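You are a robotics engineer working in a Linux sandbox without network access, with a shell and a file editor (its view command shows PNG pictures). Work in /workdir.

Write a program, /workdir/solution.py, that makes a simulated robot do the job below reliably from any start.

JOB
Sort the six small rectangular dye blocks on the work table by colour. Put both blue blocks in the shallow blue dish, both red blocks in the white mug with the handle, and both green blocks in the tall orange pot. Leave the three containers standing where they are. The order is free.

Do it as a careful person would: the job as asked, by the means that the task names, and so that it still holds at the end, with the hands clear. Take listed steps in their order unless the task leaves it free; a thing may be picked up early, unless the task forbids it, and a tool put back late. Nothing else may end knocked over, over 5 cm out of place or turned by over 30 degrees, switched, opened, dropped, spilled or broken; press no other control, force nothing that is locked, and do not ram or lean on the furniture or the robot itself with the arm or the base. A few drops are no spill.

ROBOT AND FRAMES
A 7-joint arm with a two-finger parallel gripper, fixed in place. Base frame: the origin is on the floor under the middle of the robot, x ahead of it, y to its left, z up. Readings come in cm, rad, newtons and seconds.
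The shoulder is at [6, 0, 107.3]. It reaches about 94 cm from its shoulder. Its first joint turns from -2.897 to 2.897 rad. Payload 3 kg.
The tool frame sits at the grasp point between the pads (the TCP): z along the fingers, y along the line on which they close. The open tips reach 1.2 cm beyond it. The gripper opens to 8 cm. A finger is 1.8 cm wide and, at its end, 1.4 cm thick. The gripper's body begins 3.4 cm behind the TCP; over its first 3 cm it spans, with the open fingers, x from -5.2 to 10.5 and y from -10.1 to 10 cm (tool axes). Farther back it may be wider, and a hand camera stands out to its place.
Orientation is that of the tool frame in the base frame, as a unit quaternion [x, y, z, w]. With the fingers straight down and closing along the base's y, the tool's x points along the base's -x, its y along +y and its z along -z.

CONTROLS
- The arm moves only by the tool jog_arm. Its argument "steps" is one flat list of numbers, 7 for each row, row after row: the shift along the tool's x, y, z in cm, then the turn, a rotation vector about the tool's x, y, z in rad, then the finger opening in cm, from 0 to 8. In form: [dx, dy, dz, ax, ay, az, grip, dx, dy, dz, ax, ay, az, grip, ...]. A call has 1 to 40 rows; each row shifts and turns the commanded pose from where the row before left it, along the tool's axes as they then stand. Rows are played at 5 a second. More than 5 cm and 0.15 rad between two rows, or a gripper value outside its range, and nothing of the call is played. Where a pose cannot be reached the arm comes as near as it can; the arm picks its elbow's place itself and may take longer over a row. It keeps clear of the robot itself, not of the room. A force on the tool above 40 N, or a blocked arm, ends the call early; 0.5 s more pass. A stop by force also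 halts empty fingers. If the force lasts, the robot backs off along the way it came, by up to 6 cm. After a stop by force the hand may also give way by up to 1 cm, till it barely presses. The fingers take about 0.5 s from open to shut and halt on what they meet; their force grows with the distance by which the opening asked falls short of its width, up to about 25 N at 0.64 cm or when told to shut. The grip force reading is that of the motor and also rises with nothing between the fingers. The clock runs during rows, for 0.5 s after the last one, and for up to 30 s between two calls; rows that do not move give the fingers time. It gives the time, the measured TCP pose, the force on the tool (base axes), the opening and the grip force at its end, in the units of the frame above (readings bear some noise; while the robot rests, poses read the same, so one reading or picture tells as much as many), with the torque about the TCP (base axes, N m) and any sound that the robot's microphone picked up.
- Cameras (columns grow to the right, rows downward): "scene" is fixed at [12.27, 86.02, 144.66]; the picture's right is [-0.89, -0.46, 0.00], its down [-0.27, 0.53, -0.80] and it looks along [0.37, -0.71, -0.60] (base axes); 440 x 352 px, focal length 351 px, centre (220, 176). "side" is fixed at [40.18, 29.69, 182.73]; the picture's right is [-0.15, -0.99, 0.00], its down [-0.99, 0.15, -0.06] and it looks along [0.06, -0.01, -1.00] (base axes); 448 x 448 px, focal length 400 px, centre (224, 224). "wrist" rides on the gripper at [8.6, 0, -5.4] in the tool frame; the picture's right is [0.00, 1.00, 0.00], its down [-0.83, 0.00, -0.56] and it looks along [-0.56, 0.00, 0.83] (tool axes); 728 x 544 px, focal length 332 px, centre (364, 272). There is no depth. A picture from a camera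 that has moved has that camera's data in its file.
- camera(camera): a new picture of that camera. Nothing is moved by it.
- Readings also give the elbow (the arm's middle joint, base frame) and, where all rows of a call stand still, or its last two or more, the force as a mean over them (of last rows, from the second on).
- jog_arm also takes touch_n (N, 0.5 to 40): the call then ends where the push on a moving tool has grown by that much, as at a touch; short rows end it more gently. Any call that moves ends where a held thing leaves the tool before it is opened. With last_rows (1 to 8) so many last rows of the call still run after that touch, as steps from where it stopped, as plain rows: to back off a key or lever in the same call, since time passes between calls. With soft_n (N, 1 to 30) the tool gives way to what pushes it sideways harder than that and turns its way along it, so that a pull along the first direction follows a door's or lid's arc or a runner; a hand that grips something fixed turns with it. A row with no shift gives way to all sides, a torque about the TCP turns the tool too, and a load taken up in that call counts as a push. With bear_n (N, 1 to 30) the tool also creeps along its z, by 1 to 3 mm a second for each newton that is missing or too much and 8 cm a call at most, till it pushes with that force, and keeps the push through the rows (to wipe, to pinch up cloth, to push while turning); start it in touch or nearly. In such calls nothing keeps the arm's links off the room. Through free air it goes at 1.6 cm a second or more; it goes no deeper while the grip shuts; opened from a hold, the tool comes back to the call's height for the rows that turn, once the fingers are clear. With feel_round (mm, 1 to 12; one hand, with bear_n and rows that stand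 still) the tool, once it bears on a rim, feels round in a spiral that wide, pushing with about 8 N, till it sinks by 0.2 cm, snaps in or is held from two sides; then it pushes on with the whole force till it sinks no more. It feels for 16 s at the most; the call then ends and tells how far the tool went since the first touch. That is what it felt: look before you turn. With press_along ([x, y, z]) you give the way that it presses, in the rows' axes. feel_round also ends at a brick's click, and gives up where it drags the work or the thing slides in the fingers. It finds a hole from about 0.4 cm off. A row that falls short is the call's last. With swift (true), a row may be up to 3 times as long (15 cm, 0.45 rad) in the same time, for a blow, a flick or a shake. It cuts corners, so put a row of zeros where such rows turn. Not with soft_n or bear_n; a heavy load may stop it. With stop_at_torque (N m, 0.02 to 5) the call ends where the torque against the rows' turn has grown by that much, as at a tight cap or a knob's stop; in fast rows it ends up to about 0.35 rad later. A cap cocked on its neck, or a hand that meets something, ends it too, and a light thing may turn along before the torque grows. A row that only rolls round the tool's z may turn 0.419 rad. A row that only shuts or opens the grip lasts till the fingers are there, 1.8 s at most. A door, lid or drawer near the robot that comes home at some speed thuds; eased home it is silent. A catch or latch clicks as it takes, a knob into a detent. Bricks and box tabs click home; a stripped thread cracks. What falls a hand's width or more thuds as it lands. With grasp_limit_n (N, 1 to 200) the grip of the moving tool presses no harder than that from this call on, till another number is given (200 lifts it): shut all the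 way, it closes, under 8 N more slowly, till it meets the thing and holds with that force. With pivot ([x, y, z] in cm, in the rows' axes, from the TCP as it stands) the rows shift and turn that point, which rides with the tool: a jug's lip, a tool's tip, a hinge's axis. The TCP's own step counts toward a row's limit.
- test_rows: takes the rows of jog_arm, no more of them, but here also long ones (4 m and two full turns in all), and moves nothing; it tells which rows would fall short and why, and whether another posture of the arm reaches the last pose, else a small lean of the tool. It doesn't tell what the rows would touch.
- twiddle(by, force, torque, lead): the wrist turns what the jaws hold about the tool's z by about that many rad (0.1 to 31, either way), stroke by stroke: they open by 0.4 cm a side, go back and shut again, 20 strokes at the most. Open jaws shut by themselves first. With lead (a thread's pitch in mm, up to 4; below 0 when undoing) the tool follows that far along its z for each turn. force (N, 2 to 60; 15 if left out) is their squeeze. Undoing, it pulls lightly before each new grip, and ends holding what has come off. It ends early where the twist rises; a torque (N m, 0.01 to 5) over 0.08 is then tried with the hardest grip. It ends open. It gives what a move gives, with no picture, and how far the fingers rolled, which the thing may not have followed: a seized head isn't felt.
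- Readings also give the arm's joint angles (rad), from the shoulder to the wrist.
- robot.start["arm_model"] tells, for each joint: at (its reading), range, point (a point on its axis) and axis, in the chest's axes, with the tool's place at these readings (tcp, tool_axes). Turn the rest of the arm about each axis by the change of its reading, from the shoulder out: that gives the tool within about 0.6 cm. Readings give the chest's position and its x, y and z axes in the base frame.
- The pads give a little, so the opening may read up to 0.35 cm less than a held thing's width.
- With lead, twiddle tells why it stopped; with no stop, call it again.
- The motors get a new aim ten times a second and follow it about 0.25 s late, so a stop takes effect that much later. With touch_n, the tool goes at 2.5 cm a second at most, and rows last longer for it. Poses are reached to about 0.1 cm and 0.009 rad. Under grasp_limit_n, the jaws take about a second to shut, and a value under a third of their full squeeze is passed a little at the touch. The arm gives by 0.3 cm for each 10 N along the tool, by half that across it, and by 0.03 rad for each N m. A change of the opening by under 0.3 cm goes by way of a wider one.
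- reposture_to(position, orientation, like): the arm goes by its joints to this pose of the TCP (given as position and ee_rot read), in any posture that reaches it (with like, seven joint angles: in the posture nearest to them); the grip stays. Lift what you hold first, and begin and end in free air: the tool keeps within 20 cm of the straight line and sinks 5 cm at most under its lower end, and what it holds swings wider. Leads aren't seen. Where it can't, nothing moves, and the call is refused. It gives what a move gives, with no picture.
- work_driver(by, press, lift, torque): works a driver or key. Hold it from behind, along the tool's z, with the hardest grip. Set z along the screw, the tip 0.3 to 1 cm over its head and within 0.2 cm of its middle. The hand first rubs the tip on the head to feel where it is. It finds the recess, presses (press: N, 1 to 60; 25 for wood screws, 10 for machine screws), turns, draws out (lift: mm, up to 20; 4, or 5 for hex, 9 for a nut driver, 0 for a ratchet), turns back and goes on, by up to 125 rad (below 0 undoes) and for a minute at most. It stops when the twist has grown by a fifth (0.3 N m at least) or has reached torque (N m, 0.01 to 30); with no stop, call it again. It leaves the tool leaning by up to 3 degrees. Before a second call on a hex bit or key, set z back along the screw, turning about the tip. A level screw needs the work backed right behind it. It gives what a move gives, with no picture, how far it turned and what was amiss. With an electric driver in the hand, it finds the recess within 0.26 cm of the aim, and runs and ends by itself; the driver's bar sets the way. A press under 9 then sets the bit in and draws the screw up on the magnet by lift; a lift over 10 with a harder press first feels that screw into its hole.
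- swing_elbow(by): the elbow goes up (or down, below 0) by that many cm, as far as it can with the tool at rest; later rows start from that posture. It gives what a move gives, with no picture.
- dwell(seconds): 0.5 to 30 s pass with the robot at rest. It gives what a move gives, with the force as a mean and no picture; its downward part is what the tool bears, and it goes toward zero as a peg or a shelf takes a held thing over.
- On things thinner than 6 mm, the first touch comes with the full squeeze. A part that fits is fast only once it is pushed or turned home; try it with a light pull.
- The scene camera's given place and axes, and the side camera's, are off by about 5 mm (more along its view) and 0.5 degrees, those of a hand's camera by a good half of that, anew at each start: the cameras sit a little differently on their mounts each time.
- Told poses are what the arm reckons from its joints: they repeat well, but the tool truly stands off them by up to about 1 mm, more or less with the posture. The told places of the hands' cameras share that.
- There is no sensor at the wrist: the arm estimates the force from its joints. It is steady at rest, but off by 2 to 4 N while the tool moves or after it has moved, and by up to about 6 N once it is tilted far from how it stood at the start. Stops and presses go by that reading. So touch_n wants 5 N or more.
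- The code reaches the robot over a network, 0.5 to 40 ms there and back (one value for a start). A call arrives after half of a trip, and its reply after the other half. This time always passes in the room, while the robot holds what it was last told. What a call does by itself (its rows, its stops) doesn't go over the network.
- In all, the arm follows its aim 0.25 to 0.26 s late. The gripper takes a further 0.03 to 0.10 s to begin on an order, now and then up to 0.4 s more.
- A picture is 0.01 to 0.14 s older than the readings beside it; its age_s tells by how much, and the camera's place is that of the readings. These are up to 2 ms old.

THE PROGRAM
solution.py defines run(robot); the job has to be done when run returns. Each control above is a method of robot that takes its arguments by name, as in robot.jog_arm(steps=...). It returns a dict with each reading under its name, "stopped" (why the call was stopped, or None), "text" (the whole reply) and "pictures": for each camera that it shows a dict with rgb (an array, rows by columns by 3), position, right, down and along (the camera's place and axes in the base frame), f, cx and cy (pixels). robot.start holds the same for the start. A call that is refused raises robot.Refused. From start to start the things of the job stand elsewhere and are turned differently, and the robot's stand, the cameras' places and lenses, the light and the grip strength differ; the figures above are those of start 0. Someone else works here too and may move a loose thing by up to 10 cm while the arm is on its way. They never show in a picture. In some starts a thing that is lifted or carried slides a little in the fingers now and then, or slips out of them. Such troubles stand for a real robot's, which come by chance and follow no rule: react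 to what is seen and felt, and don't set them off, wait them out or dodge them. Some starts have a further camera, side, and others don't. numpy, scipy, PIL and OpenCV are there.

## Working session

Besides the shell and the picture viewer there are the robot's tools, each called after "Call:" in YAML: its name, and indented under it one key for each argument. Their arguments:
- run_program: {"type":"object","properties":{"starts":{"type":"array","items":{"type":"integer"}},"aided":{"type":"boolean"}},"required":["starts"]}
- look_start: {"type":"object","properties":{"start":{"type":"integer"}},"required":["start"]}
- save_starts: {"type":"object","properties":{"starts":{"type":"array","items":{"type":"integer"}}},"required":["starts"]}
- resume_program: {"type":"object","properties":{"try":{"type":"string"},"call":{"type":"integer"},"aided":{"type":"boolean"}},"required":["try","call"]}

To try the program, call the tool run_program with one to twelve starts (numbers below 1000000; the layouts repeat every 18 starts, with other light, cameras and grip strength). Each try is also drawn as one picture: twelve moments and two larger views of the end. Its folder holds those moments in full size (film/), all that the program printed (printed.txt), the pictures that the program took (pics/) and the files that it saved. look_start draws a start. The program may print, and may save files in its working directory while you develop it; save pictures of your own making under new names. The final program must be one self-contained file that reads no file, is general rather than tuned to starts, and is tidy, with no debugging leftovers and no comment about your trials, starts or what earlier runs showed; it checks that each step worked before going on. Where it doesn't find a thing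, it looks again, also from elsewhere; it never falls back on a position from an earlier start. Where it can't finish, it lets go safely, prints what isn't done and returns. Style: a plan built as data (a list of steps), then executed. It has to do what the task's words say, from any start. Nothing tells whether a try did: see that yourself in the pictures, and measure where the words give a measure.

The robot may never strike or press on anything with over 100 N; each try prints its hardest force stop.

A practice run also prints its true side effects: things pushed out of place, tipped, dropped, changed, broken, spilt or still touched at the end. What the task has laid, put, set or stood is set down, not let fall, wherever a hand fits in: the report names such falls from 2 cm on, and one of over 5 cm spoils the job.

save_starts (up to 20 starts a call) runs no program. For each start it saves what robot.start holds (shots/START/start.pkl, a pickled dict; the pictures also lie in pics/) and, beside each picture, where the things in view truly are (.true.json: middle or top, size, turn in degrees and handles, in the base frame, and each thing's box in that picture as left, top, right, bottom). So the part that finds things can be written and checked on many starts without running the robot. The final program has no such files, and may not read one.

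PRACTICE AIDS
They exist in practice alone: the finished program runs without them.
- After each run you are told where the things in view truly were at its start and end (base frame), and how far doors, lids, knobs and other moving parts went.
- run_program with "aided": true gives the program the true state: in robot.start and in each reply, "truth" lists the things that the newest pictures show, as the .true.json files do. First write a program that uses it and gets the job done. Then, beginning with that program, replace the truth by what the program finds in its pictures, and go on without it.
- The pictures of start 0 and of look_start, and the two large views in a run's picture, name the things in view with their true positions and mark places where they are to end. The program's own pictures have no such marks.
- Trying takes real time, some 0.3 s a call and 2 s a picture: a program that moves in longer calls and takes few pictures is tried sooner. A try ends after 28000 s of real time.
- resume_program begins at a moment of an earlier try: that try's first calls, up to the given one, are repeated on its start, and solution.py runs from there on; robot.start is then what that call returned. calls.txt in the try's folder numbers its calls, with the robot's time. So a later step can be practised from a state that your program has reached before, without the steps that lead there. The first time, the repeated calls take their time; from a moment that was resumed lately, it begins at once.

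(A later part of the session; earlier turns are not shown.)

```bash
cd /workdir && cat parts/d_world.py
```

```text
@dataclass
class World:
    """What the pictures have shown so far."""
    table: float = USUAL_TABLE_HEIGHT
    middle: np.ndarray = None
    outline: np.ndarray = None
    mount: tuple = (np.zeros(3), np.zeros(3))
    matches: list = field(default_factory=list)
    views: list = field(default_factory=list)
    blocks: list = field(default_factory=list)
    containers: dict = field(default_factory=dict)
    doubts: dict = field(default_factory=dict)
    unsure: set = field(default_factory=set)
    in_sight: set = field(default_factory=set)
    studied: list = field(default_factory=list)

    def calibrate(self, table, doubt):
        fit = fit_mount(self.matches, table, doubt) if self.matches else None
        if fit is None:
            return False
        shift, turn, self.table, spots = fit
        self.mount = (shift, turn)
        crowded = cKDTree(spots).query(spots, 5)[0][:, -1] < 2.5
        self.outline = cv2.convexHull(np.float32(spots[crowded] if crowded.sum() > 20 else spots))[:, 0]
        for view in self.views:
            view.remount(*self.mount)
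        return True

    def inside_table(self, xy):
        """How far these places lie inside the part of the table that has been seen."""
        edges = np.roll(self.outline, -1, 0) - self.outline
        inward = np.stack([-edges[:, 1], edges[:, 0]], 1) / norm(edges)[:, None]
        return (np.asarray(xy) @ inward.T - (inward * self.outline).sum(1)).min(-1)

    def in_dish(self, xy):
        return "dish" in self.containers and norm(xy - self.containers["dish"]) < SHAPES["dish"].floor_radius

    def base_at(self, xy):
        return self.table + (SHAPES["dish"].floor if xy is not None and self.in_dish(xy) else 0)

    def is_home(self, block):
        return HOME_OF[block.colour] == "dish" and self.in_dish(block.xy)

    def rim(self, name, grow=0.0):
        return lifted(circle(self.containers[name], SHAPES[name].radius + grow), self.table + SHAPES[name].height)

    def container_mask(self, view, name):
        shape = SHAPES[name]
        foot = lifted(circle(self.containers[name], shape.floor_radius + 0.6), self.table)
        return view.silhouette(np.vstack([self.rim(name, 0.15), foot]))

    def observe(self, view, holding=False):
        """Bring containers and blocks up to date with a picture of the wrist camera."""
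        view.remount(*self.mount)
        self.in_sight = set()
        for name in SHAPES:
            self.track_container(view, name)
        covered = 1 - view.open
        if holding:
            covered |= view.tool_mask(list(itertools.product((-3.4, 3.4), (-2.4, 2.4), (-2.0, 3.2))))
        hidden, allowed = covered.copy(), 1 - covered
        for name in self.containers.keys() - {"dish"}:
            hidden |= self.container_mask(view, name)
            allowed &= 1 - view.silhouette(self.rim(name))
        self.track_blocks(view, allowed, hidden)
        for colour in HOME_OF:
            hidden |= cv2.dilate(view.tints[colour], np.ones((5, 5), np.uint8))
        if "dish" in self.containers:
            hidden |= self.container_mask(view, "dish")
        view.bare = 1 - hidden
        if abs(view.place[2] - self.table - CLOSE_HEIGHT) < 6:
            self.views = self.views[-80:] + [view.slim()]

    def track_container(self, view, name):
        known = self.containers.get(name)
        search = (self.middle, 48) if known is None or name in self.unsure else (known, 14)
        xy, score = find_rim(view, name, self.table, *search)
        if self.inside_table(xy) < -12:
            score = 0
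        above = max(view.place[2] - self.table - SHAPES[name].height, 1.0)
        doubt = 0.1 + 0.15 * norm(xy - view.place[:2]) / above + 0.3 * (score < SURE_RIM) + 0.02 * max(above - 22, 0)
        stays = known is not None and norm(xy - known) < 0.5 + np.hypot(doubt, self.doubts[name])
        if score > (FAINT_RIM if stays else SURE_RIM):
            self.in_sight.add(name)
            self.unsure.discard(name)
            if stays:
                gain = 1 / (1 + doubt ** 2 / (self.doubts[name] ** 2 + 0.06 ** 2))
                xy, doubt = known + gain * (xy - known), doubt * np.sqrt(gain)
            elif name == "mug" and known is not None:
                self.views, self.studied = [], []
            self.containers[name], self.doubts[name] = xy, doubt
        elif known is not None:
            plain = view.read(view.open, self.rim(name)).mean() > 0.85 and norm(known - view.place[:2]) < 1.5 * above
            if plain or score > LIKELY_RIM:
                self.unsure.add(name)

    def track_blocks(self, view, allowed, hidden):
        unmatched = list(self.blocks)
        for seen in sorted(find_blocks(view, self.base_at, allowed, hidden), key=lambda block: block.misfit):
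            if self.inside_table(seen.xy) < -8 or not in_working_range(seen.xy):
                continue
            seen.misfit += 0.004 * max(norm(seen.xy - view.place[:2]) - 12, 0)
            same = [block for block in self.blocks if block.colour == seen.colour and norm(block.xy - seen.xy) < 2.2]
            if not same:
                self.blocks.append(seen)
                self.in_sight.add(seen)
                continue
            block = min(same, key=lambda block: norm(block.xy - seen.xy))
            if block in unmatched:
                unmatched.remove(block)
                self.in_sight.add(block)
                if seen.misfit < max(block.misfit, 0.75 * GOOD_FIT):
                    vars(block).update(vars(seen))
        for block in unmatched:
            core = block.corners(-0.4)
            covered = any(norm(block.xy - self.containers[name]) < 4 for name in self.containers.keys() - {"dish"})
            screens = [hidden] + [view.tints[colour] for colour in HOME_OF if colour != block.colour]
            if not covered and view.read(view.tints[block.colour] & allowed, core).mean() > 0.4:
                self.in_sight.add(block)
            elif covered or all(view.read(1 - screen, core).all() for screen in screens):
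                self.blocks.remove(block)

    def loose_blocks(self, colour, misfit=np.inf):
        return [block for block in self.blocks
                if block.colour == colour and block.misfit < misfit and not self.is_home(block)]

    def layout_near(self, site):
        """The things that bear on a move at this place, each with numbers that change when it is moved."""
        layout = {name: np.r_[xy, 9 * (name in self.unsure)]
                  for name, xy in self.containers.items() if norm(xy - site) < 24}
        layout.update({block: np.r_[block.xy, 1.1 * unit(2 * block.yaw)]
                       for block in self.blocks if norm(block.xy - site) < 7 and block.misfit < FAIR_FIT})
        return layout

    def changed_near(self, site, before):
        """Whether a thing has come near this place, has been moved there, or has gone from the place itself."""
        now = self.layout_near(site)
        return (any(thing not in before or norm(now[thing] - before[thing]) > 0.55 for thing in now)
                or any(thing not in now and norm(before[thing][:2] - site) < 1.8 for thing in before))

    def views_of(self, site):
        near = sorted(self.views, key=lambda view: norm(view.place[:2] - site))[:18]
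        return [view for view in near if norm(view.place[:2] - site) < 30]

    def room_around(self, site, without=None):
        """The free room around this place, apart from the one block."""
        fine, grid = Grid(site, 20, 10), Grid(site, 28, 4)
        places = grid.places()
        total, count = solidity(self.views_of(site), fine, self.table, self.inside_table(fine.places()) > 0.7)
        clutter = cv2.dilate(clutter_heights(total, count, fine), np.ones((3, 3), np.uint8))
        heights = fine.read(clutter, places) * (np.abs(places - site).max(-1) < 17)
        for name, centre in self.containers.items():
            shape, distance = SHAPES[name], norm(places - centre)
            heights[distance < shape.radius + 0.9] = 0
            if name == "dish":
                wall = np.interp(distance, (shape.floor_radius, shape.inner), (0, shape.height))
            else:
                wall = shape.height * (distance > shape.inner - 0.35)
            heights = np.where(distance < shape.radius + 0.1, wall, heights)
        if "mug" in self.containers:
            offsets = places - self.containers["mug"]
            ring = (norm(offsets) > SHAPES["mug"].radius) & (norm(offsets) < HANDLE_REACH)
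            for angle in handle_sector(total, count, fine, self.containers["mug"]):
                handle = ring & (offsets @ unit(angle) > 0) & (np.abs(offsets @ unit(angle + np.pi / 2)) < 0.6)
                heights[handle] = np.maximum(heights[handle], HANDLE_TOP)
        for block in self.blocks:
            if block is not without:
                local = (places - block.xy) @ np.stack([unit(block.yaw), unit(block.yaw + np.pi / 2)], 1)
                under = (np.abs(local) < np.array(block.size[:2]) / 2 + 0.05).all(-1)
                heights[under] = np.maximum(heights[under], block.base + block.size[2] - self.table)
        return Room(grid, self.table, heights)


# ---------------------------------------------------------------- planning poses
# A pose is (x, y, z, yaw, tilt, roll); all angles 0 is fingers down and closing along the base's y.

class Room:
    """Distances to the things on the table, each taken as solid down to the table."""

    def __init__(self, grid, table, heights):
        self.grid, self.table, self.step = grid, table, 1 / grid.per_cm
        levels = np.arange(0, TRAVEL_HEIGHT, self.step, dtype=np.float32)[:, None, None]
        tops = np.round(heights / self.step) * self.step
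        self.distances = np.full((len(levels), *heights.shape), 99, np.float32)
        for top in np.unique(tops[heights > 0.3]):
            aside = cv2.distanceTransform(np.uint8(tops < top), cv2.DIST_L2, cv2.DIST_MASK_PRECISE) * self.step
            np.minimum(self.distances, np.hypot(aside, np.maximum(levels - float(top), 0)), out=self.distances)

    def clearance(self, poses, points):
        """For each pose: the least distance of these tool points, with a penalty for those inside a thing."""
        result = []
        for chunk in np.array_split(poses, len(poses) // 100 + 1):
            placed = points @ axes_of(chunk).transpose(0, 2, 1) + chunk[:, None, :3]
            result.append(self.least_distance(placed))
        return np.concatenate(result)

    def least_distance(self, placed):
        cell = np.clip(np.rint(self.grid.cell(placed[..., :2])).astype(int), 0, self.grid.count - 1)
        level = np.clip(np.rint((placed[..., 2] - self.table) / self.step).astype(int), 0, len(self.distances) - 1)
        distances = self.distances[level, cell[..., 1], cell[..., 0]]
        return distances.min(-1) - 0.1 * np.sqrt((distances == 0).sum(-1))

    def body_clearance(self, poses):
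        wrist = wrist_of(poses)[:, None] + WRIST_BALL
        lowest = (BODY_CORNERS @ axes_of(poses)[:, 2].T).min(0) + poses[:, 2] - self.table
        return np.min([self.clearance(poses, BODY), self.least_distance(wrist), 1.5 * lowest], 0)


def box_skin(box, spacing):
    steps = [np.linspace(low, high, int(np.ceil((high - low) / spacing)) + 1) for low, high in np.reshape(box, (3, 2))]
    points = np.stack(np.meshgrid(*steps, indexing="ij"), -1)
    skin = np.ones(points.shape[:3], bool)
    skin[1:-1, 1:-1, :-1] = False
    return points[skin]


BODY = np.vstack([box_skin(box, 0.6 if box[5] > -7 else 1.2) for box in BODY_BOXES])
BODY_CORNERS = np.vstack([box_skin(box, 99) for box in BODY_BOXES])
WRIST_BALL = np.vstack([lifted(circle(0, 6.5 * np.sin(a), 16), -6.5 * np.cos(a)) for a in (0.2, 0.6, 1.0, 1.5)])


def finger_skin(opening):
    points = np.array([(x, opening / 2 + share * np.interp(z, FINGER_Z, FINGER_THICKNESS), z)
                       for x in (-0.95, 0, 0.95) for share in (0, 0.5, 1) for z in np.linspace(-3.4, FINGER_TIP, 14)])
    return np.vstack([points, points * (1, -1, 1)])


def axes_of(poses):
    return Rotation.from_euler("ZYX", np.asarray(poses)[..., 3:]).as_matrix() * (-1, 1, -1)


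def azimuth(xy):
    return np.arctan2(xy[..., 1] - SHOULDER[1], xy[..., 0] - SHOULDER[0])


def in_working_range(xy):
    return 28 < norm(xy - SHOULDER[:2]) < 92


def wrist_of(poses):
    """About where the arm's wrist stands."""
    along = axes_of(poses)[..., 2]
    hub = poses[..., :3] - 20.7 * along
    back = SHOULDER - hub - along * ((SHOULDER - hub) * along).sum(-1, keepdims=True)
    return hub + 8.8 * back / norm(back)[..., None]


def wound(yaw, xy, spare=0.0):
    """The same direction as yaw, wound so that it starts from the last joint's limit."""
    least = azimuth(xy) + YAW_WINDOW[0] - spare
    return least + (yaw - least) % (2 * np.pi)


def in_reach(poses):
    return (norm(wrist_of(poses) - SHOULDER) < 70.8) & (poses[..., 3] - azimuth(poses) < YAW_WINDOW[1])


def at_height(pose, z):
    return np.r_[pose[:2], z, pose[3:]]


def camera_pose(xy, z, yaws):
    """A pose with the wrist camera here, at the first of the yaws that lets it look down most steeply."""
    for back, tilt, yaw in itertools.product(np.arange(0, 30, 2.0), (0.3, 0.15, 0.0), yaws):
        pose = np.r_[0, 0, 0, np.clip(yaw, azimuth(xy) - 1.55, azimuth(xy) + 3.1), tilt, 0]
        pose[:3] = lifted(xy - back * unit(azimuth(xy)), z) - axes_of(pose) @ WRIST_CAMERA
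        if norm(wrist_of(pose) - SHOULDER) < 69.5:
            break
    return pose


def comfort(clearance, enough):
    """Worth of a clearance: it grows up to enough, and falls steeply when things get tight."""
    return np.minimum(clearance, enough) - 2 * np.maximum(0.45 * enough - clearance, 0)


@dataclass
class Option:
    pose: np.ndarray
    opening: float
    clearance: float


def ranked(poses, openings, clearances, worth):
    return [Option(poses[i], openings[i], clearances[i]) for i in np.argsort(-worth) if np.isfinite(worth[i])]


def grasp_options(block, room, yaw_now, failed, firm):
    """Ways to take the block, best first: upright and square where there is room, else leaning or askew.

    Where no firm hold is asked for, they pinch it by an edge or a corner.
    """
    skews, shifts = ((8, 16), (0.4, 0.8)) if firm else ((11, 22, 33, 44), (0.9, 1.4, 1.9))
    quarter, skew, tilt, shift = np.array(list(itertools.product(
        range(4), np.radians(np.r_[0, skews, np.negative(skews)]), np.radians(np.arange(-25, 46, 5)),
        np.r_[0, shifts, np.negative(shifts)]))).T
    length, width = np.where(quarter % 2, np.array(block.size[1::-1])[:, None], np.array(block.size[:2])[:, None])
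    square = block.yaw + quarter * np.pi / 2
    yaw = wound(square + skew, block.xy)
    drop = FINGER_TIP * np.cos(tilt) + 0.95 * np.abs(np.sin(tilt))
    xy = block.xy + shift[:, None] * unit(square) + 0.45 * np.sin(tilt)[:, None] * unit(yaw)
    poses = np.c_[xy, block.base + drop + TIP_GAP, yaw, tilt, 0 * yaw]
    openings = np.ceil((width / np.cos(skew) + 1.9 * np.abs(np.tan(skew)) + 1.1) * 4) / 4
    usable = in_reach(poses) & (np.abs(shift) <= length / 2 + (-0.8 if firm else 0.2)) & (openings <= 8)
    body, fingers = np.full((2, len(poses)), -np.inf)
    if usable.any():
        body[usable] = room.body_clearance(poses[usable])
    for opening in np.unique(openings[usable]):
        chosen = usable & (openings == opening)
        fingers[chosen] = room.clearance(poses[chosen], finger_skin(opening))
    effort = (0.7 * np.abs(tilt) + 2.2 * np.abs(skew) + 0.35 * np.abs(shift) + 0.2 * (width > length)
              + 0.03 * np.abs(yaw - yaw_now))
    for pose in failed:
        effort += 1.0 * (norm(poses[:, 3:5] - pose[3:5]) < 0.4) * (norm(pose[:2] - block.xy) < 3)
    return ranked(poses, openings, np.minimum(body, fingers + 0.2), comfort(body, 1.7) + comfort(fingers, 0.8) - effort)


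def way_out(room, cargo, wanted):
    """Where to draw a grasped block to win the wanted room, so that it catches on no handle or flaring wall."""
    shifts = np.arange(0, wanted + 1.5, 0.6)[:, None, None] * circle(0, 1.0, 12)
    poses = cargo.taken_at + np.pad(lifted(shifts.reshape(-1, 2), 0.3), ((0, 0), (0, 3)))
    held, body = (room.clearance(poses, points).reshape(shifts.shape[:2]) for points in (cargo.skin(cargo.width), BODY))
    free = np.logical_and.accumulate((held >= held[0]) & (body >= body[0].clip(max=0.7)))
    return poses[np.argmax(np.where(free, held.clip(max=wanted) - 0.15 * norm(shifts), -np.inf))]


def setting_poses(spots, floor, cargo, opening):
    """Poses that rest the held block at these spots, and the effort of each."""
    yaws = azimuth(spots[0]) + np.arange(*YAW_WINDOW, np.radians(10))
    tilts = {round(tilt, 2) for tilt in (cargo.tilt, cargo.tilt / 2, 0.0, -0.25, 0.25, 0.5)}
    poses = np.array([(*spot, 0, yaw, tilt, 0) for spot in spots for yaw in yaws for tilt in tilts])
    spread = norm(poses[:, :2] - spots[0])
    poses[:, :2] -= (axes_of(poses) @ cargo.corners.mean(0))[:, :2]
    poses[:, 2] = floor + 0.05 - (cargo.skin(opening) @ axes_of(poses)[:, 2].T).min(0)
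    return poses, 1.2 * np.abs(poses[:, 4] - cargo.tilt) + 0.2 * np.abs(poses[:, 4]) - 0.25 * np.minimum(spread, 2.3)


def sinking_poses(centre, rim, cargo):
    """Poses with the held block in the mouth of a tall container, and the effort of each: deeper is better."""
    yaws = azimuth(centre) + np.arange(*YAW_WINDOW, np.radians(10))
    poses = np.array([(*centre, rim - depth, yaw, tilt, 0)
                      for depth in np.arange(-1.75, 2.1, 0.25) for yaw in yaws for tilt in (0, -0.2, 0.2, -0.4, 0.4)])
    poses[:, :2] -= (axes_of(poses) @ cargo.corners.mean(0))[:, :2] / 2
    return poses, 1.5 * np.abs(poses[:, 4]) + 0.25 * (poses[:, 2] - rim)


def release_options(world, name, cargo, yaw_now):
    """Ways to let go, best first: deep in the pot or mug, on the dish's floor, or with no name back on the table."""
    centre = world.containers[name] if name else cargo.taken_at[:2]
    opening = cargo.width + (0.55 if name in ("pot", "mug") else 0.8)
    if name == "dish":
        spots = np.vstack([centre, circle(centre, 1.4, 8), circle(centre, 2.3, 12)])
        poses, effort = setting_poses(spots, world.table + SHAPES[name].floor, cargo, opening)
    elif name:
        poses, effort = sinking_poses(centre, world.table + SHAPES[name].height, cargo)
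    else:
        spots = np.vstack([circle(centre, 3, 8), circle(centre, 7, 12)])
        free = world.inside_table(spots) > 3
        for other, place in world.containers.items():
            free &= norm(spots - place) > SHAPES[other].radius + 3
        poses, effort = setting_poses(np.vstack([centre, spots[free]]), world.table, cargo, opening)
    room = world.room_around(centre)
    body, fingers = room.body_clearance(poses), room.clearance(poses, cargo.skin(opening))
    worth = comfort(body, 1.5) + 2 * comfort(fingers, 0.55) - effort - 0.03 * np.abs(poses[:, 3] - yaw_now)
    worth[~in_reach(poses)] = -np.inf
    return ranked(poses, np.full(len(poses), opening), np.minimum(body, fingers + 0.2), worth)


def carry_route(world, start, goal, name):
    """A place to pass so that the block stays over the table and away from the other containers."""
    vias = np.vstack([(start + goal) / 2, Grid((start + goal) / 2, 24, 0.34).places().reshape(-1, 2)])
    vias = vias[norm(vias - SHOULDER[:2]) <= max(norm(start - SHOULDER[:2]), norm(goal - SHOULDER[:2]), 74)]
    cost = 0
    for end in (start, goal):
        points = vias[:, None] + np.linspace(0, 1, 20)[:, None] * (end - vias)[:, None]
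        risk = 1 + 4 * np.clip(1 - world.inside_table(points) / 9, 0, 2)
        for other, centre in world.containers.items():
            if other != name:
                gap = norm(points - centre) - SHAPES[other].radius
                risk += (3 if other == "dish" else 15) * np.clip(1 - gap / 6, 0, 1.5)
        cost = cost + risk.mean(1) * norm(end - vias)
    return vias[np.argmin(cost)]
```

```bash
cd /workdir && cat parts/e_act.py parts/a_head.py; cat parts/z_debug.py parts/z_fault.py; cat sub.py lg.sh
```

```text
# ---------------------------------------------------------------- moving

class Setback(Exception):
    """A step did not work out."""


class Arm:
    """Turns poses into rows for jog_arm and keeps the latest readings."""

    def __init__(self, robot):
        self.robot, self.reading = robot, robot.start
        self.opening = min(float(robot.start["grip_width"]), 8.0)
        self.aim = self.pose

    @property
    def pose(self):
        position = np.array(self.reading["position"], float)
        axes = Rotation.from_quat(self.reading["ee_rot"]).as_matrix()
        yaw, tilt, roll = Rotation.from_matrix(axes * (-1, 1, -1)).as_euler("ZYX")
        return np.r_[position, wound(yaw, position, spare=0.5), tilt, roll]

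    @property
    def width(self):
        return self.reading["grip_width"]

    @property
    def twist(self):
        """The third joint, which tells how far the elbow has drifted aside."""
        return abs(self.reading["joint angles"][2])

    def stations(self, way, stride, turn):
        """The commanded pose and the poses after it along the way, no farther apart than stride and turn."""
        poses = [self.aim]
        for goal in way:
            change = goal - poses[-1]
            count = int(max(norm(change[:3]) / stride, np.abs(change[3:]).sum() / turn)) + 1
            poses += list(np.linspace(poses[-1], goal, count + 1)[1:])
        return poses

    def steps(self, poses):
        rows = [[*(b[:3] - a[:3]) @ axes_of(a), *Rotation.from_matrix(axes_of(a).T @ axes_of(b)).as_rotvec(), self.opening]
                for a, b in zip(poses, poses[1:])]
        return np.ravel(rows).tolist()

    def can_follow(self, way):
        return "would fall short" not in self.robot.test_rows(steps=self.steps(self.stations(way, 10.0, 0.35)[:41]))

    def follow(self, way, stride=FREE_STRIDE, rest=0):
        """Go through these poses and rest for some rows; tells whether the arm got there. Slow moves stop at a touch."""
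        poses = self.stations(list(way) + [way[-1]] * rest, stride, 0.13)
        limits = {"touch_n": TOUCH_FORCE} if stride <= GUARDED_STRIDE else {}
        for first in range(0, len(poses) - 1, 40):
            part = poses[first:first + 41]
            self.reading = self.robot.jog_arm(steps=self.steps(part), **limits)
            if self.reading["stopped"]:
                self.aim = self.pose
                return False
            self.aim = part[-1]
        error = self.pose - self.aim
        arrived = norm(error[:3]) < 1.0 and norm(error[3:]) < 0.06
        self.aim = self.aim + error * (0.5 if arrived else 1.0)
        return arrived

    def raise_elbow(self):
        with suppress(self.robot.Refused):
            self.reading = self.robot.swing_elbow(by=30)

    def untwist(self):
        """Take the same pose again, with the elbow upright."""
        upright = [float(azimuth(self.aim)), 0.3, 0.0, 1.8, 0.0, 1.4, self.reading["joint angles"][6]]
        with suppress(self.robot.Refused):
            self.reading = self.robot.reposture_to(position=self.reading["position"],
                                                   orientation=self.reading["ee_rot"], like=upright)
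        self.aim = self.pose

    def grip(self, opening):
        self.opening = float(opening)
        self.reading = self.robot.jog_arm(steps=[0.0] * 6 + [self.opening])

    def picture(self):
        return View(self.robot.camera(camera="wrist")["pictures"]["wrist"], self.width)


@dataclass
class Cargo:
    """The block in the fingers: its corners in the tool frame, and the pose that it was taken in."""
    colour: str
    corners: np.ndarray
    width: float
    taken_at: np.ndarray
    tries: int = 0

    @classmethod
    def of(cls, block, pose, width):
        """The block as it stands once the fingers have squared and centred it."""
        length, breadth, height = block.size
        size = (breadth, length, height) if abs(np.sin(pose[3] - block.yaw)) > 0.7 else block.size
        xy = pose[:2] + unit(pose[3]) * ((block.xy - pose[:2]) @ unit(pose[3]))
        held = replace(block, xy=xy, yaw=pose[3], size=size)
        return cls(block.colour, (held.corners() - pose[:3]) @ axes_of(pose), width, pose)

    @property
    def tilt(self):
        return self.taken_at[4]

    def skin(self, opening):
        """Points on the block and on the fingers, opened so far."""
        lines = [np.linspace(a, b, 5) for a, b in itertools.combinations(self.corners, 2)]
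        return np.vstack([*lines, finger_skin(opening)])
"""Sort six dye blocks by colour: blue into the dish, red into the mug, green into the pot.

Lengths are in cm and angles in rad, in the base frame unless said otherwise.
"""
import copy
import itertools
from collections import Counter
from contextlib import suppress
from dataclasses import dataclass, field, replace

import cv2
import numpy as np
from scipy import ndimage
from scipy.optimize import least_squares
from scipy.spatial import cKDTree
from scipy.spatial.transform import Rotation


@dataclass(frozen=True)
class Shape:
    """A round container: outer and inner radius and height of its rim, radius and height of its floor."""
    radius: float
    inner: float
    height: float
    floor_radius: float
    floor: float


# The job
HOME_OF = {"green": "pot", "red": "mug", "blue": "dish"}
BLOCKS_PER_COLOUR = 2
BLOCK_SIZE = (3.5, 2.5, 1.2)
SHAPES = {"pot": Shape(4.2, 3.95, 11.5, 3.4, 0.6),
          "mug": Shape(4.7, 4.4, 9.45, 3.3, 0.6),
          "dish": Shape(6.2, 6.0, 2.05, 4.9, 0.4)}
HANDLE_REACH, HANDLE_TOP = 7.2, 8.4
POLE_HEIGHT = 6.3
USUAL_TABLE_HEIGHT = 75.0

# Colours in the plane (log R/G, log B/G): hue, its tolerance (degrees) and least strength
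TINTS = {"red": (10, 22, 0.45), "green": (-143, 24, 0.28), "blue": (115, 22, 0.32),
         "pot": (-40, 24, 0.45), "dish": (146, 30, 0.09)}
# Scores of a rim (higher is better) and misfits of a block's outline (lower is better)
SURE_RIM, LIKELY_RIM, FAINT_RIM = 0.76, 0.62, 0.4
GOOD_FIT, FAIR_FIT = 0.14, 0.3

# The robot
SHOULDER = np.array([6.0, 0.0, 107.3])
WRIST_CAMERA = np.array([8.6, 0.0, -5.4])
YAW_WINDOW = (-1.85, 3.4)
FINGER_TIP = 1.25
TIP_GAP = 0.15
# Hand, side box, camera, camera stalk and last link as boxes (x, x, y, y, z, z) in the tool frame
BODY_BOXES = ((-2.1, 2.1, -10.2, 10.2, -4.6, -3.4), (-2.6, 2.6, -10.3, 10.3, -6.4, -4.6),
              (-3.2, 3.2, -10.4, 10.4, -11.0, -6.4), (-5.3, -3.2, -1.8, 1.8, -9.0, -4.0),
              (7.4, 11.1, -1.5, 1.5, -8.4, -4.6), (3.2, 7.4, -0.8, 0.8, -10.0, -7.0),
              (-4.6, 4.6, -9.5, 9.5, -17.0, -11.0))
# A finger's thickness at some heights along the tool's z
FINGER_Z, FINGER_THICKNESS = (-3.4, -2.3, -0.6, 1.2), (2.6, 2.6, 1.4, 1.4)

# Heights above the table
TRAVEL_HEIGHT = 15.0
OVERVIEW_HEIGHT = 39.0
CLOSE_HEIGHT = 24.5
LAST_LOOK = 4.0

# Shift per row
FREE_STRIDE, CARRY_STRIDE, GUARDED_STRIDE, CREEP_STRIDE = 4.0, 2.5, 0.45, 0.07

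TOUCH_FORCE = 7.0
EMPTY_WIDTH = 0.7
SETBACKS_PER_COLOUR = 7


def unit(angle):
    return np.stack([np.cos(angle), np.sin(angle)], -1)


def norm(vectors):
    return np.linalg.norm(vectors, axis=-1)


def lifted(xy, z):
    xy = np.asarray(xy, float)
    return np.concatenate([xy, np.broadcast_to(np.asarray(z, float)[..., None], xy.shape[:-1] + (1,))], -1)


def circle(centre, radius, count=48):
    return centre + radius * unit(np.arange(count) * 2 * np.pi / count)


def disc(radius):
    return cv2.getStructuringElement(cv2.MORPH_ELLIPSE, (2 * int(radius) + 1,) * 2)


def log_light(grey):
    return np.log(grey.astype(np.float32) + 15)


def blur(image, sigma):
    return cv2.GaussianBlur(image, (0, 0), sigma)


_run = run


def run(robot):
    import time, json, traceback, pickle
    log = open('log.txt', 'w')
    def P(*a):
        print(*[np.round(x, 2).tolist() if isinstance(x, (np.ndarray, float, np.floating)) else x for x in a], file=log, flush=True)
    S = {}
    pics = []
    def wrap(cls, name, after):
        f = getattr(cls, name)
        def g(self, *a, **k):
            S.setdefault(cls.__name__, self)
            r = f(self, *a, **k)
            after(self, r, *a, **k)
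            return r
        setattr(cls, name, g)
    wrap(Sorter, 'reachable', lambda s, r, *a: P('  option', r.pose, 'open', r.opening, 'clear', r.clearance))
    wrap(Sorter, 'approach', lambda s, r, *a, **k: r or P('  approach: changed', s.world.unsure, [x if isinstance(x, str) else (x.colour, *np.round(x.xy, 1).tolist()) for x in s.world.in_sight], 'z', s.arm.aim[2]))
    wrap(Sorter, 'grasp', lambda s, r, b, p: P('  grasp', b.colour, b.xy, np.degrees(b.yaw), 'misfit', b.misfit, 'w', s.arm.width, 'z', s.arm.aim[2], 'table', s.world.table))
    wrap(Sorter, 'release', lambda s, r, o, **k: 0)
    wrap(Arm, 'follow', lambda s, r, *a, **k: r or P('  follow failed', (s.reading['stopped'] or '')[:70], s.pose, 'goal', a[0][-1], 'w', s.width, np.array(s.reading['contact_force'])))
    wrap(Arm, 'picture', lambda s, r: pics.append((s.width, S['Sorter'].cargo and S['Sorter'].cargo.colour, S.get('step'))))
    wrap(Arm, 'untwist', lambda s, r: P('  untwist failed?', s.reading['joint angles']))
    tw = [0, 0]
    wrap(Arm, 'follow', lambda s, r, *a, **k: tw.__setitem__(0, max(tw[0], s.twist)))
    wrap(Arm, 'raise_elbow', lambda s, r: tw.__setitem__(1, tw[1] + 1))
    wrap(Sorter, 'digest', lambda *a: 0)
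    wrap(Sorter, 'move', lambda *a, **k: 0)
    for n in ('overview', 'survey', 'prepare', 'fetch', 'deliver', 'confirm', 'inspect', 'put_back'):
        def mk(n, f):
            def g(s, *a):
                S['Sorter'] = s; S['step'] = n
                t = time.process_time()
                try:
                    return f(s, *a)
                except Setback as e:
                    P('SETBACK', e); raise
                except Exception:
                    P('BUG', traceback.format_exc()[-700:]); print('BUG'); raise
                finally:
                    w = s.world
                    if n != 'prepare':
                        P(n, *a, 't', s.arm.reading['time_s'], 'cpu', time.process_time() - t, 'pics', len(pics), *[x for k, v in w.containers.items() for x in (k, v)], w.unsure or '',
                          *([x for b in w.blocks for x in (b.colour[0], np.r_[b.xy, b.misfit])] if n in ('survey', 'inspect') else []))
            return g
        setattr(Sorter, n, mk(n, getattr(Sorter, n)))
    wo = way_out
    def wo2(room, cargo):
        r = wo(room, cargo)
        if norm(r[:2] - cargo.taken_at[:2]) > 0.1: P('  way_out changed ', r[:2] - cargo.taken_at[:2])
        return r
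    run.__globals__['way_out'] = wo2
    fa = filled_area
    def fa2(*a):
        r = fa(*a); P('  filled', r); return r
    run.__globals__['filled_area'] = fa2
    try:
        _run(robot)
    except Exception:
        print(traceback.format_exc()[-700:])
    s = S['Sorter']
    import resource; P('maxrss', resource.getrusage(0).ru_maxrss // 1024, 'twist', tw)
    json.dump(dict(pics=pics, mount=np.array(s.world.mount).tolist(), table=s.world.table), open('meta.json', 'w'))


_deliver, _release = Sorter.deliver, Sorter.release
FAULTS = [('green', 'beside', 'pot'), ('green', 'beside', 'dish'), ('red', 'beside', 'mug'), ('red', 'beside', 'pot'), ('blue', 'beside', 'mug'), ('blue', 'beside', 'mug')]


def deliver(s, colour):
    todo = [f for f in FAULTS if f[0] == colour]
    if not todo:
        return _deliver(s, colour)
    FAULTS.remove(todo[0])
    _, kind, name = todo[0]
    if kind == 'fail':
        s.cargo.tries += 1
        raise Setback('injected failure')
    c = s.world.containers[name]
    rng = np.random.default_rng(abs(int(c.sum() * 1000)))
    xy = c + (kind == 'beside') * (SHAPES[name].radius + 2.4) * unit(azimuth(c) + np.pi + rng.uniform(-1.7, 1.7))
    z = s.travel_z if name != 'dish' else s.world.table + 7
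    pose = np.r_[xy, s.travel_z, azimuth(xy) + 0.3, 0, 0]
    s.move(s.way_to(pose), rest=2)
    s.move([at_height(pose, z)], 1.0)
    s.arm.grip(s.arm.width + 1.0)
    s.arm.grip(0)
    s.rise()


_survey = Sorter.survey


def survey(s):
    _survey(s)
    s.travel(np.r_[SHOULDER[:2] + 45 * unit(azimuth(s.world.middle)), 110, azimuth(s.world.middle), 0, 0])
    r = s.arm.reading
    j = list(r['joint angles']); j[0] += j[2] - 1.9; j[2] = 1.9
    s.arm.reading = s.robot.reposture_to(position=r['position'], orientation=r['ee_rot'], like=j)
    print('twisted', s.arm.reading['joint angles'])


Sorter.deliver = deliver
def sub(path,*pairs):
    s=open(path).read()
    for a,b in pairs:
        if isinstance(a,tuple):
            i=s.index(a[0]); j=s.index(a[1],i) if a[1] else len(s); s=s[:i]+b+s[j:]
        else:
            assert a in s,(path,a); s=s.replace(a,b)
    open(path,'w').write(s)
#!/bin/bash
# compact log summary for a run prefix
for d in $(ls -d /workdir/runs/$1_start* | sort -V); do echo "== ${d##*/} $(grep -h maxrss $d/log.txt) filled $(grep -h filled $d/log.txt | awk '{printf "%s ",$2}') clear $(grep -h option $d/log.txt | awk '{printf "%s ",$NF}')"; grep -h "SETBACK\|BUG\|changed \|failed\|Error" $d/log.txt | cut -c1-210; done
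```

```bash
cd /workdir && grep -h "  grasp" runs/01[2-9]_start*/log.txt | awk '{for(i=1;i<=NF;i++) if($i=="w") print $(i+1)}' | sort -n | uniq -c | tr '\n' ';'; echo; cat feas3.py | head -60; cat parts/c_clutter.py; ls runs | tail -20
```

```text
      1 1.16;      1 2.38;     34 2.4;     48 2.41;     33 2.42;     17 2.43;     11 2.44;     12 2.45;      1 3.39;      7 3.4;     10 3.41;     20 3.42;      8 3.43;      6 3.44;      1 3.62;      2 4.07;      1 4.08;
from feas2 import *
import time
rng=np.random.default_rng(int(sys.argv[1]))
for n in range(int(sys.argv[2])):
    i=rng.integers(18); w,h=world(i); H[0]=h
    if len(w.containers)<3: continue
    b=w.blocks[rng.integers(len(w.blocks))]; name=rng.choice(['pot','mug'])
    for _ in range(200):
        b.xy=w.containers[name]+rng.uniform(5,8)*unit(rng.uniform(0,7)); b.yaw=rng.uniform(0,np.pi)
        g=gap(w,b,h)
        if g[name]>-0.5 and min(g['block'],g['dish'])>.3 and g['handle']>-0.5: break
    room=w.room_around(b.xy,b); out=[]
    for firm in (1,0):
        t=time.time(); o=grasp_options(b,room,0.5,[],firm); out.append(max([x.clearance for x in o],default=-9))
    print(name,round(g[name],1),round(norm(b.xy-SHOULDER[:2])),*np.round(out,2),round(time.time()-t,1),flush=True)


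def oddness_between(total, count, low, high):
    chosen = (LEVELS >= low) & (LEVELS <= high)
    return total[chosen].sum(0) / (count[chosen].sum(0) + chosen.sum())


def clutter_heights(total, count, grid):
    """The height of what stands on each cell, from broad things to thin poles."""
    heights = np.zeros(total.shape[1:], np.float32)
    foot = blur(oddness_between(total, count, 0.5, 1.75), 0.2 * grid.per_cm) > 0.45
    broad = cv2.morphologyEx(np.uint8(ndimage.binary_fill_holes(foot)), cv2.MORPH_OPEN, disc(1.2 * grid.per_cm))
    solid = np.array([blur(layer, 0.3 * grid.per_cm) > 0.45 for layer in total / (count + 1)])
    solid[LEVELS < 2] = True
    tops = LEVELS[np.cumprod(solid, 0).sum(0) - 1]
    labels, number = ndimage.label(broad)
    for label in range(1, number + 1):
        # Seen from above, a broad thing hides a cone of air over it; only its outer part tells its height.
        top = np.percentile(tops[labels == label], 25)
        heights[labels == label] = top if top < LEVELS[-1] else TRAVEL_HEIGHT - 2
    shaft = blur(oddness_between(total, count, 2.25, 5.75), 0.1 * grid.per_cm)
    peaks = shaft - cv2.morphologyEx(shaft, cv2.MORPH_OPEN, disc(0.7 * grid.per_cm))
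    poles = (shaft > 0.38) & (peaks > 0.12) & (oddness_between(total, count, 0.5, 1.25) > 0.4) & (broad == 0)
    return np.maximum(heights, POLE_HEIGHT * poles)


def handle_sector(total, count, grid, mug):
    """The directions from the mug's middle in which its handle may stand."""
    angles = np.radians(np.arange(0, 360, 4))
    places = mug + np.arange(5.5, 6.7, 0.2)[:, None, None] * unit(angles)
    chosen = (LEVELS >= 3.5) & (LEVELS <= 7.5)
    inside = np.abs(grid.cell(places) - grid.count / 2).max(-1) < grid.count / 2
    odd, seen = ((grid.read(volume[chosen].mean(0), places) * inside).mean(0) for volume in (total, count))
    belief = (odd + 0.5) / (seen + 1)
    return angles[belief > max(0.3, 0.7 * belief[seen > 1.5].max(initial=0))]
013_start202
013_start203
013_start206
013_start211
014_start0
014_start10
014_start13
014_start15
015_start13
016_start13
017_start13
018_start13
018_start4
019_start12
019_start15
019_start17
019_start4
019_start5
019_start9
020_start15
```

```bash
cd /workdir && cat parts/b_see.py
```

```text
# ---------------------------------------------------------------- pictures

class Grid:
    """A square of cells in a level plane; columns run along x and rows along y."""

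    def __init__(self, centre, half, per_cm):
        self.per_cm = per_cm
        self.count = int(2 * half * per_cm) + 1
        self.corner = np.asarray(centre, float) - (self.count - 1) / 2 / per_cm

    def place(self, cell):
        return self.corner + np.asarray(cell) / self.per_cm

    def cell(self, xy):
        return (np.asarray(xy) - self.corner) * self.per_cm

    def places(self):
        return self.place(np.stack(np.meshgrid(*[np.arange(self.count)] * 2), -1))

    def read(self, image, xy):
        cell = np.clip(np.rint(self.cell(xy)).astype(int), 0, self.count - 1)
        return image[cell[..., 1], cell[..., 0]]


class View:
    """One picture with its camera's geometry and its colour-balanced channels."""

    def __init__(self, picture, opening=None):
        self.told_place = np.array(picture["position"], float)
        told = np.stack([picture[k] for k in ("right", "down", "along")], 1)
        self.told_axes = Rotation.from_matrix(told).as_matrix()
        self.place, self.axes = self.told_place, self.told_axes
        self.lens = np.array([[picture["f"], 0, picture["cx"] - 0.5],
                              [0, picture["f"], picture["cy"] - 0.5], [0, 0, 1]])
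        rgb = np.ascontiguousarray(picture["rgb"], np.uint8)
        self.grey = cv2.cvtColor(rgb, cv2.COLOR_RGB2GRAY)
        self.light = log_light(self.grey)
        logs = np.log(blur(rgb.astype(np.float32), 0.7) + 12)
        chroma = logs[..., [0, 2]] - logs[..., [1]]
        neutral = np.abs(chroma).max(-1) < 0.25
        self.chroma = chroma - (np.median(chroma[neutral], 0) if neutral.any() else 0)
        self.tints = {name: self.tinted(*tint) for name, tint in TINTS.items()}
        self.pale = np.uint8((norm(self.chroma) < 0.24) & (self.light > np.median(self.light) - 1.0))
        grain = blur(np.abs(blur(self.light, 0.8) - blur(self.light, 2.0)), 2.0)
        self.smooth = np.uint8(grain < 0.7 * np.median(grain[self.pale > 0] if self.pale.any() else grain))
        self.open = np.ones(self.grey.shape, np.uint8)
        for side in (-1, 1) if opening is not None else ():
            finger = [(x, side * (opening / 2 + y), z) for x in (-1.3, 1.3)
                      for y, z in ((-0.4, 1.5), (1.9, 1.5), (3.1, -2.2), (3.1, -3.6), (-0.4, -3.6))]
            self.open &= 1 - self.tool_mask(finger)
        self.bare = self.open

    def tool_mask(self, points):
        """Where these points of the tool frame lie in a picture of the wrist camera."""
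        axes = np.array([[0, 1, 0], [-0.826, 0, -0.563], [-0.563, 0, 0.826]])
        pixels = (np.array(points) - WRIST_CAMERA) @ axes.T @ self.lens.T
        hull = cv2.convexHull(np.int32(pixels[:, :2] / pixels[:, 2:]))
        return cv2.fillConvexPoly(np.zeros(self.grey.shape, np.uint8), hull, 1)

    def slim(self):
        """A copy that keeps only what is needed to compare views."""
        view = copy.copy(self)
        view.light = view.chroma = view.tints = view.pale = view.smooth = view.open = None
        return view

    def remount(self, shift, turn):
        """Correct the camera's told pose by a shift and a turn in its own axes."""
        self.place = self.told_place + self.told_axes @ shift
        self.axes = self.told_axes @ Rotation.from_rotvec(turn).as_matrix()

    def project(self, points):
        pixels = (np.asarray(points) - self.place) @ self.axes @ self.lens.T
        return pixels[..., :2] / np.maximum(pixels[..., 2:], 1e-2)

    def rays(self, pixels):
        return lifted(pixels, 1.0) @ np.linalg.inv(self.lens).T

    def cast(self, pixels, z):
        """The places at height z that these pixels show."""
        rays = self.rays(pixels) @ self.axes.T
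        return self.place[:2] + rays[..., :2] * (z - self.place[2]) / np.minimum(rays[..., 2:], -1e-3)

    def read(self, image, points):
        """The image's values at these points, and 0 outside the picture."""
        u, v = np.moveaxis(np.rint(self.project(points)).astype(int), -1, 0)
        inside = (u >= 0) & (u < image.shape[1]) & (v >= 0) & (v < image.shape[0])
        return np.where(inside, image[v * inside, u * inside], 0)

    def flatten(self, image, grid, z, border=cv2.BORDER_CONSTANT):
        """The image laid on the grid at height z."""
        plane = np.array([[1 / grid.per_cm, 0, grid.corner[0]], [0, 1 / grid.per_cm, grid.corner[1]], [0, 0, z]])
        plane[:, 2] -= self.place
        flat = cv2.warpPerspective(image, self.lens @ self.axes.T @ plane, (grid.count, grid.count),
                                   flags=cv2.INTER_LINEAR | cv2.WARP_INVERSE_MAP, borderMode=border)
        if border == cv2.BORDER_CONSTANT:
            depth, steps = self.axes[:, 2] @ plane, np.arange(grid.count)
            flat[depth[0] * steps + depth[1] * steps[:, None] + depth[2] < 1] = 0
        return flat

    def tinted(self, hue, tolerance, least):
        along = self.chroma @ unit(np.radians(hue)).astype(np.float32)
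        across = self.chroma @ unit(np.radians(hue + 90)).astype(np.float32)
        return ((along > least) & (np.abs(across) < along * np.tan(np.radians(tolerance)))).astype(np.uint8)

    def silhouette(self, points):
        mask = np.zeros(self.grey.shape, np.uint8)
        ahead = points[(points - self.place) @ self.axes[:, 2] > 1]
        if len(ahead):
            cv2.fillConvexPoly(mask, cv2.convexHull(np.int32(self.project(ahead))), 1)
        return mask


# ---------------------------------------------------------------- blocks

@dataclass(eq=False)
class Block:
    """A block as it lies: size is its length along yaw, its width and its height."""
    colour: str
    xy: np.ndarray
    yaw: float
    size: tuple
    base: float
    misfit: float

    def corners(self, grow=0.0):
        signs = np.array(list(itertools.product((-1, 1), repeat=3)))
        local = signs * (np.array(self.size) / 2 + grow)
        return Rotation.from_euler("z", self.yaw).apply(local) + [*self.xy, self.base + self.size[2] / 2]


def fit_block(view, colour, pixels, base):
    """The block pose whose outline best matches these pixels; it may lie on any face."""
    length, width, height = BLOCK_SIZE
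    rounding, bevel = 0.2, 0.15
    normals = circle(np.zeros(2), 1.0, 24)
    design = lifted(normals, 1.0)
    solver = np.linalg.pinv(design)
    yaws = np.radians(np.arange(0, 180, 1.5))
    signs = np.array(list(itertools.product((-1, 1), repeat=3)))
    fits = []
    for size, doubt in (((length, width, height), 0), ((length, height, width), 0.03), ((width, height, length), 0.04)):
        middle = base + size[2] / 2
        outline = view.cast(pixels, middle)
        support = (outline @ normals.T).max(0)
        local = signs * (np.array(size) / 2 - rounding)
        turned = local[:, :1] * unit(yaws)[:, None] + local[:, 1:2] * unit(yaws + np.pi / 2)[:, None]
        scale = ((view.place[2] - middle) / (view.place[2] - middle - local[:, 2]))[:, None]
        centres = np.tile((solver @ support)[:2], (len(yaws), 1))
        for _ in range(2):
            seen = view.place[:2] + (centres[:, None] + turned - view.place[:2]) * scale
            gaps = support - (seen @ normals.T).max(1) - rounding + bevel
            change = gaps @ solver.T
            centres = centres + change[:, :2]
        misfit = np.hypot((gaps - change @ design.T).std(1), 0.5 * change[:, 2]) + doubt
        best = np.argmin(misfit)
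        fits.append(Block(colour, centres[best], yaws[best], size, base, misfit[best]))
    return min(fits, key=lambda block: block.misfit)


def find_blocks(view, base_at, allowed, hidden):
    """All patches of block colour and about block size; base_at gives the height under a place."""
    fringe = cv2.dilate(hidden, np.ones((5, 5), np.uint8), borderValue=1)
    blocks = []
    for colour in HOME_OF:
        mask = cv2.morphologyEx(view.tints[colour] & allowed, cv2.MORPH_OPEN, np.ones((3, 3), np.uint8))
        for contour in cv2.findContours(mask, cv2.RETR_EXTERNAL, cv2.CHAIN_APPROX_NONE)[0]:
            pixels = contour[:, 0].astype(float)
            base = base_at(view.cast(pixels.mean(0), base_at(None)))
            outline = np.float32(view.cast(pixels, base + 0.6))
            if not 2.0 < cv2.contourArea(outline) < 36:
                continue
            found = [fit_block(view, colour, pixels, base)]
            if found[0].misfit > 0.2 and cv2.contourArea(outline) > 15:
                along = (outline - outline.mean(0)) @ np.linalg.svd(outline - outline.mean(0), False)[2][0]
                pair = [fit_block(view, colour, pixels[half], base) for half in (along < 0, along >= 0)]
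                if max(block.misfit for block in pair) < 0.2:
                    found = pair
            cut = fringe[contour[:, 0, 1], contour[:, 0, 0]].mean() > 0.08
            blocks += [replace(block, misfit=block.misfit + 0.2 * cut) for block in found if block.misfit < 0.45]
    return blocks


# ---------------------------------------------------------------- containers

def ring_kernels(radii, per_cm, width):
    half = int((max(radii) + 3 * width) * per_cm)
    x, y = np.meshgrid(*[np.arange(-half, half + 1) / per_cm] * 2)
    ring = sum(np.exp(-0.5 * ((np.hypot(x, y) - radius) / width) ** 2) for radius in radii)
    ring, angle = ring / ring.sum(), 2 * np.arctan2(y, x)
    return [np.float32(k) for k in (ring, ring * np.cos(angle), ring * np.sin(angle))]


def rim_scores(view, name, grid, table, radii, softness):
    """For each cell: how well the picture's edges follow this container's rim, centred there."""
    z = table + SHAPES[name].height
    valid = cv2.erode(view.flatten(view.open, grid, z), np.ones((5, 5), np.uint8)).astype(np.float32)
    xx = yy = xy = 0
    for channel, weight in ((view.light, 1.0), (view.chroma[..., 0], 2.0), (view.chroma[..., 1], 2.0)):
        flat = blur(view.flatten(np.ascontiguousarray(channel), grid, z, cv2.BORDER_REPLICATE), softness * grid.per_cm)
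        gy, gx = np.gradient(flat * (weight * grid.per_cm))
        xx, yy, xy = xx + gx * gx, yy + gy * gy, xy + gx * gy
    strength = valid / (xx + yy + 0.25 ** 2)
    ring, cos2, sin2 = ring_kernels(radii, grid.per_cm, 0.6 / grid.per_cm)
    along = (cv2.filter2D((xx - yy) * strength, -1, cos2, borderType=cv2.BORDER_CONSTANT)
             + cv2.filter2D(2 * xy * strength, -1, sin2, borderType=cv2.BORDER_CONSTANT))
    return along / np.maximum(cv2.filter2D(valid, -1, ring, borderType=cv2.BORDER_CONSTANT), 0.7)


def colour_scores(view, name, grid, table):
    """For each cell: how far the disc inside the rim is smooth and has this container's colour."""
    shape = SHAPES[name]
    z = table + shape.height
    inside = np.float32(disc(shape.inner * grid.per_cm))

    def share(mask):
        flat = view.flatten(mask & view.open, grid, z).astype(np.float32)
        return cv2.filter2D(flat, -1, inside / inside.sum(), borderType=cv2.BORDER_CONSTANT)

    seen = np.maximum(share(view.open), 0.5)
    if name == "mug":
        coloured = (share(view.pale & (1 - view.tints["dish"])) / seen - 0.35) / 0.3
    else:
        coloured = share(view.tints[name]) / seen / 0.4
    return np.clip(coloured, 0, 1) * np.clip(0.3 + 1.4 * share(view.smooth) / seen, 0, 1)


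def rim_sharpness(view, name, table, centre):
    """The share of this container's rim along which the picture has a clean edge."""
    shape = SHAPES[name]
    radii = np.arange(shape.inner - 0.35, shape.radius + 0.45, 0.05)
    points = lifted(centre + radii[:, None, None] * circle(0, 1.0, 360), table + shape.height)
    pixels = np.float32(view.project(points))
    edge = energy = 0
    for channel in (view.light, 2 * view.chroma[..., 0], 2 * view.chroma[..., 1]):
        unrolled = ndimage.gaussian_filter(cv2.remap(channel, pixels, None, cv2.INTER_LINEAR), (1, 0), mode="nearest")
        outward, around = np.gradient(unrolled, 0.05, np.radians(shape.radius))
        edge = edge + ndimage.uniform_filter1d(outward, 15, mode="wrap") ** 2
        energy = energy + ndimage.uniform_filter1d(outward ** 2 + 2 * around ** 2, 15, mode="wrap")
    seen = view.read(view.open, points).all(0)
    return ((edge / (energy + 0.16 ** 2))[4:-4].max(0) * seen).sum() / max(seen.sum(), 250)


def filled_area(view, colour, centre, table):
    """The area on the floor of the colour's container that stands out in this colour."""
    shape = SHAPES[HOME_OF[colour]]
    grid = Grid(centre, shape.inner, 10)
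    hue = view.chroma @ unit(np.radians(TINTS[colour][0])).astype(np.float32)
    flat = view.flatten(hue, grid, table + shape.floor + BLOCK_SIZE[2], cv2.BORDER_REPLICATE)
    inside = norm(grid.places() - centre) < shape.floor_radius + 0.4
    return np.sum(flat[inside] > np.percentile(flat[inside], 30) + 0.25) / grid.per_cm ** 2


def find_rim(view, name, table, centre, reach):
    """The best place for this container within reach of centre, and its score."""
    shape = SHAPES[name]
    grid = Grid(centre, reach + shape.radius + 1, 5)
    colour = colour_scores(view, name, grid, table) * (norm(grid.places() - centre) <= reach)
    scores = rim_scores(view, name, grid, table, (shape.radius, shape.inner), 0.15) * colour
    place = grid.place(np.unravel_index(np.argmax(scores), scores.shape)[::-1])
    fine = Grid(place, shape.radius + 1.2, 20)
    sharp = rim_scores(view, name, fine, table, np.linspace(shape.inner, shape.radius, 5), 0.06)
    sharp = blur(sharp, 1.5) * (norm(fine.places() - place) < 0.5)
    place = fine.place(np.unravel_index(np.argmax(sharp), sharp.shape)[::-1])
    return place, float(rim_sharpness(view, name, table, place) * grid.read(colour, place))


# ---------------------------------------------------------------- the table and what else stands on it

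def match_views(views):
    """For each view and its nearest neighbours: both cameras as told, with their rays to the same spots."""
    finder = cv2.SIFT_create(1500, contrastThreshold=0.02)
    spots = []
    for view in views:
        keys, marks = finder.detectAndCompute(view.grey, view.open)
        spots.append((view.rays(np.array([key.pt for key in keys]).reshape(-1, 2) - 0.25), marks))
    places = np.array([view.place for view in views])
    pairs = {tuple(sorted((a, b))) for a in range(len(views)) for b in np.argsort(norm(places - places[a]))[1:6]}
    matches = []
    for a, b in sorted(pairs):
        if min(len(spots[a][0]), len(spots[b][0])) > 1:
            twos = cv2.BFMatcher().knnMatch(spots[a][1], spots[b][1], k=2)
            good = [best for best, next_best in twos if best.distance < 0.75 * next_best.distance]
            matches.append(((views[a].told_place, views[a].told_axes, spots[a][0][[m.queryIdx for m in good]]),
                            (views[b].told_place, views[b].told_axes, spots[b][0][[m.trainIdx for m in good]])))
    return matches


def fit_mount(matches, table, doubt):
    """The camera's shift and turn on its mount and the table's height that make the views agree.

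    Also returns the matched places on the table. doubt is how far off the given height may be.
    """
    def landings(x):
        turn = Rotation.from_rotvec(x[3:6]).as_matrix()

        def land(place, axes, rays):
            place, rays = place + axes @ x[:3], rays @ (axes @ turn).T
            return place[:2] + rays[:, :2] * (x[6] - place[2]) / np.minimum(rays[:, 2:], -1e-3)

        return np.concatenate([np.stack([land(*first), land(*second)]) for first, second in matches], 1)

    def gaps(x):
        return np.subtract(*landings(x))

    starts = [np.r_[np.zeros(6), z] for z in table + np.linspace(-doubt, doubt, 61)]
    x = max(starts, key=lambda start: np.sum(norm(gaps(start)) < 0.8))
    usual, spread = np.r_[np.zeros(6), table], np.r_[[0.3] * 3, [0.005] * 3, doubt]
    for tolerance in (1.5, 0.5, 0.25):
        agree = norm(gaps(x)) < tolerance
        if agree.sum() < 30:
            return None
        weight = 10 * np.sqrt(60 / agree.sum())
        x = least_squares(lambda x: np.r_[gaps(x)[agree].ravel() * weight, (x - usual) / spread], x,
                          loss="soft_l1", x_scale=spread.clip(max=1)).x
    return x[:3], x[3:6], x[6], landings(x)[0][agree]


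def oddness(views, grid, table, on_table):
    """For each view, laid on the table: how much it differs from what the other views show there.

    The flat cloth looks the same from everywhere; whatever stands up does not.
    """
    details, valid = [], []
    for view in views:
        flat = view.flatten(log_light(view.grey), grid, table, cv2.BORDER_REPLICATE)
        details.append(blur(flat, 0.11 * grid.per_cm) - blur(flat, 0.35 * grid.per_cm))
        near = norm(lifted(grid.places(), table) - view.place) < 42
        seen = cv2.erode(view.flatten(view.bare, grid, table), np.ones((7, 7), np.uint8))
        valid.append((seen > 0) & near & on_table)
    details, valid = np.array(details), np.array(valid)
    weights = valid.astype(np.float32)
    for _ in range(3):
        cloth = (weights * details).sum(0) / (weights.sum(0) + 1e-9)
        power = blur(cloth * cloth, 3)
        likeness = [blur(d * cloth, 3) / np.sqrt(blur(d * d, 3) * power + 1e-10) for d in details]
        weights = valid * np.clip(likeness, 0.05, 1) ** 6
    valid &= valid.sum(0) >= 3
    odd = []
    for detail, seen in zip(details, valid):
        gain = np.clip(blur(detail * cloth * seen, 12) / (blur(cloth * cloth * seen, 12) + 1e-9), 0.5, 1.5)
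        error = blur((detail - gain * cloth) ** 2, 0.8) / (blur((gain * cloth) ** 2, 8) + 1e-5)
        odd.append(np.float32(np.dstack([np.log(np.clip(error, 0.1, 3) / 0.1) / np.log(30) * seen, seen])))
    return odd


LEVELS = np.arange(0.5, 8.1, 0.25)


def solidity(views, grid, table, on_table):
    """For each level and cell: how odd that point looks, from 0 to 1, summed over views, and their number."""
    odd = oddness(views, grid, table, on_table) if views else []
    volume = np.zeros((len(LEVELS), grid.count, grid.count, 2), np.float32)
    for layer, level in zip(volume, LEVELS):
        for view, image in zip(views, odd):
            zoom = (view.place[2] - table) / (view.place[2] - table - level)
            warp = np.c_[np.eye(2) * zoom, grid.cell(view.place[:2]) * (1 - zoom)]
            layer += cv2.warpAffine(image, warp, image.shape[:2], flags=cv2.INTER_LINEAR | cv2.WARP_INVERSE_MAP)
    return volume[..., 0], volume[..., 1]
```

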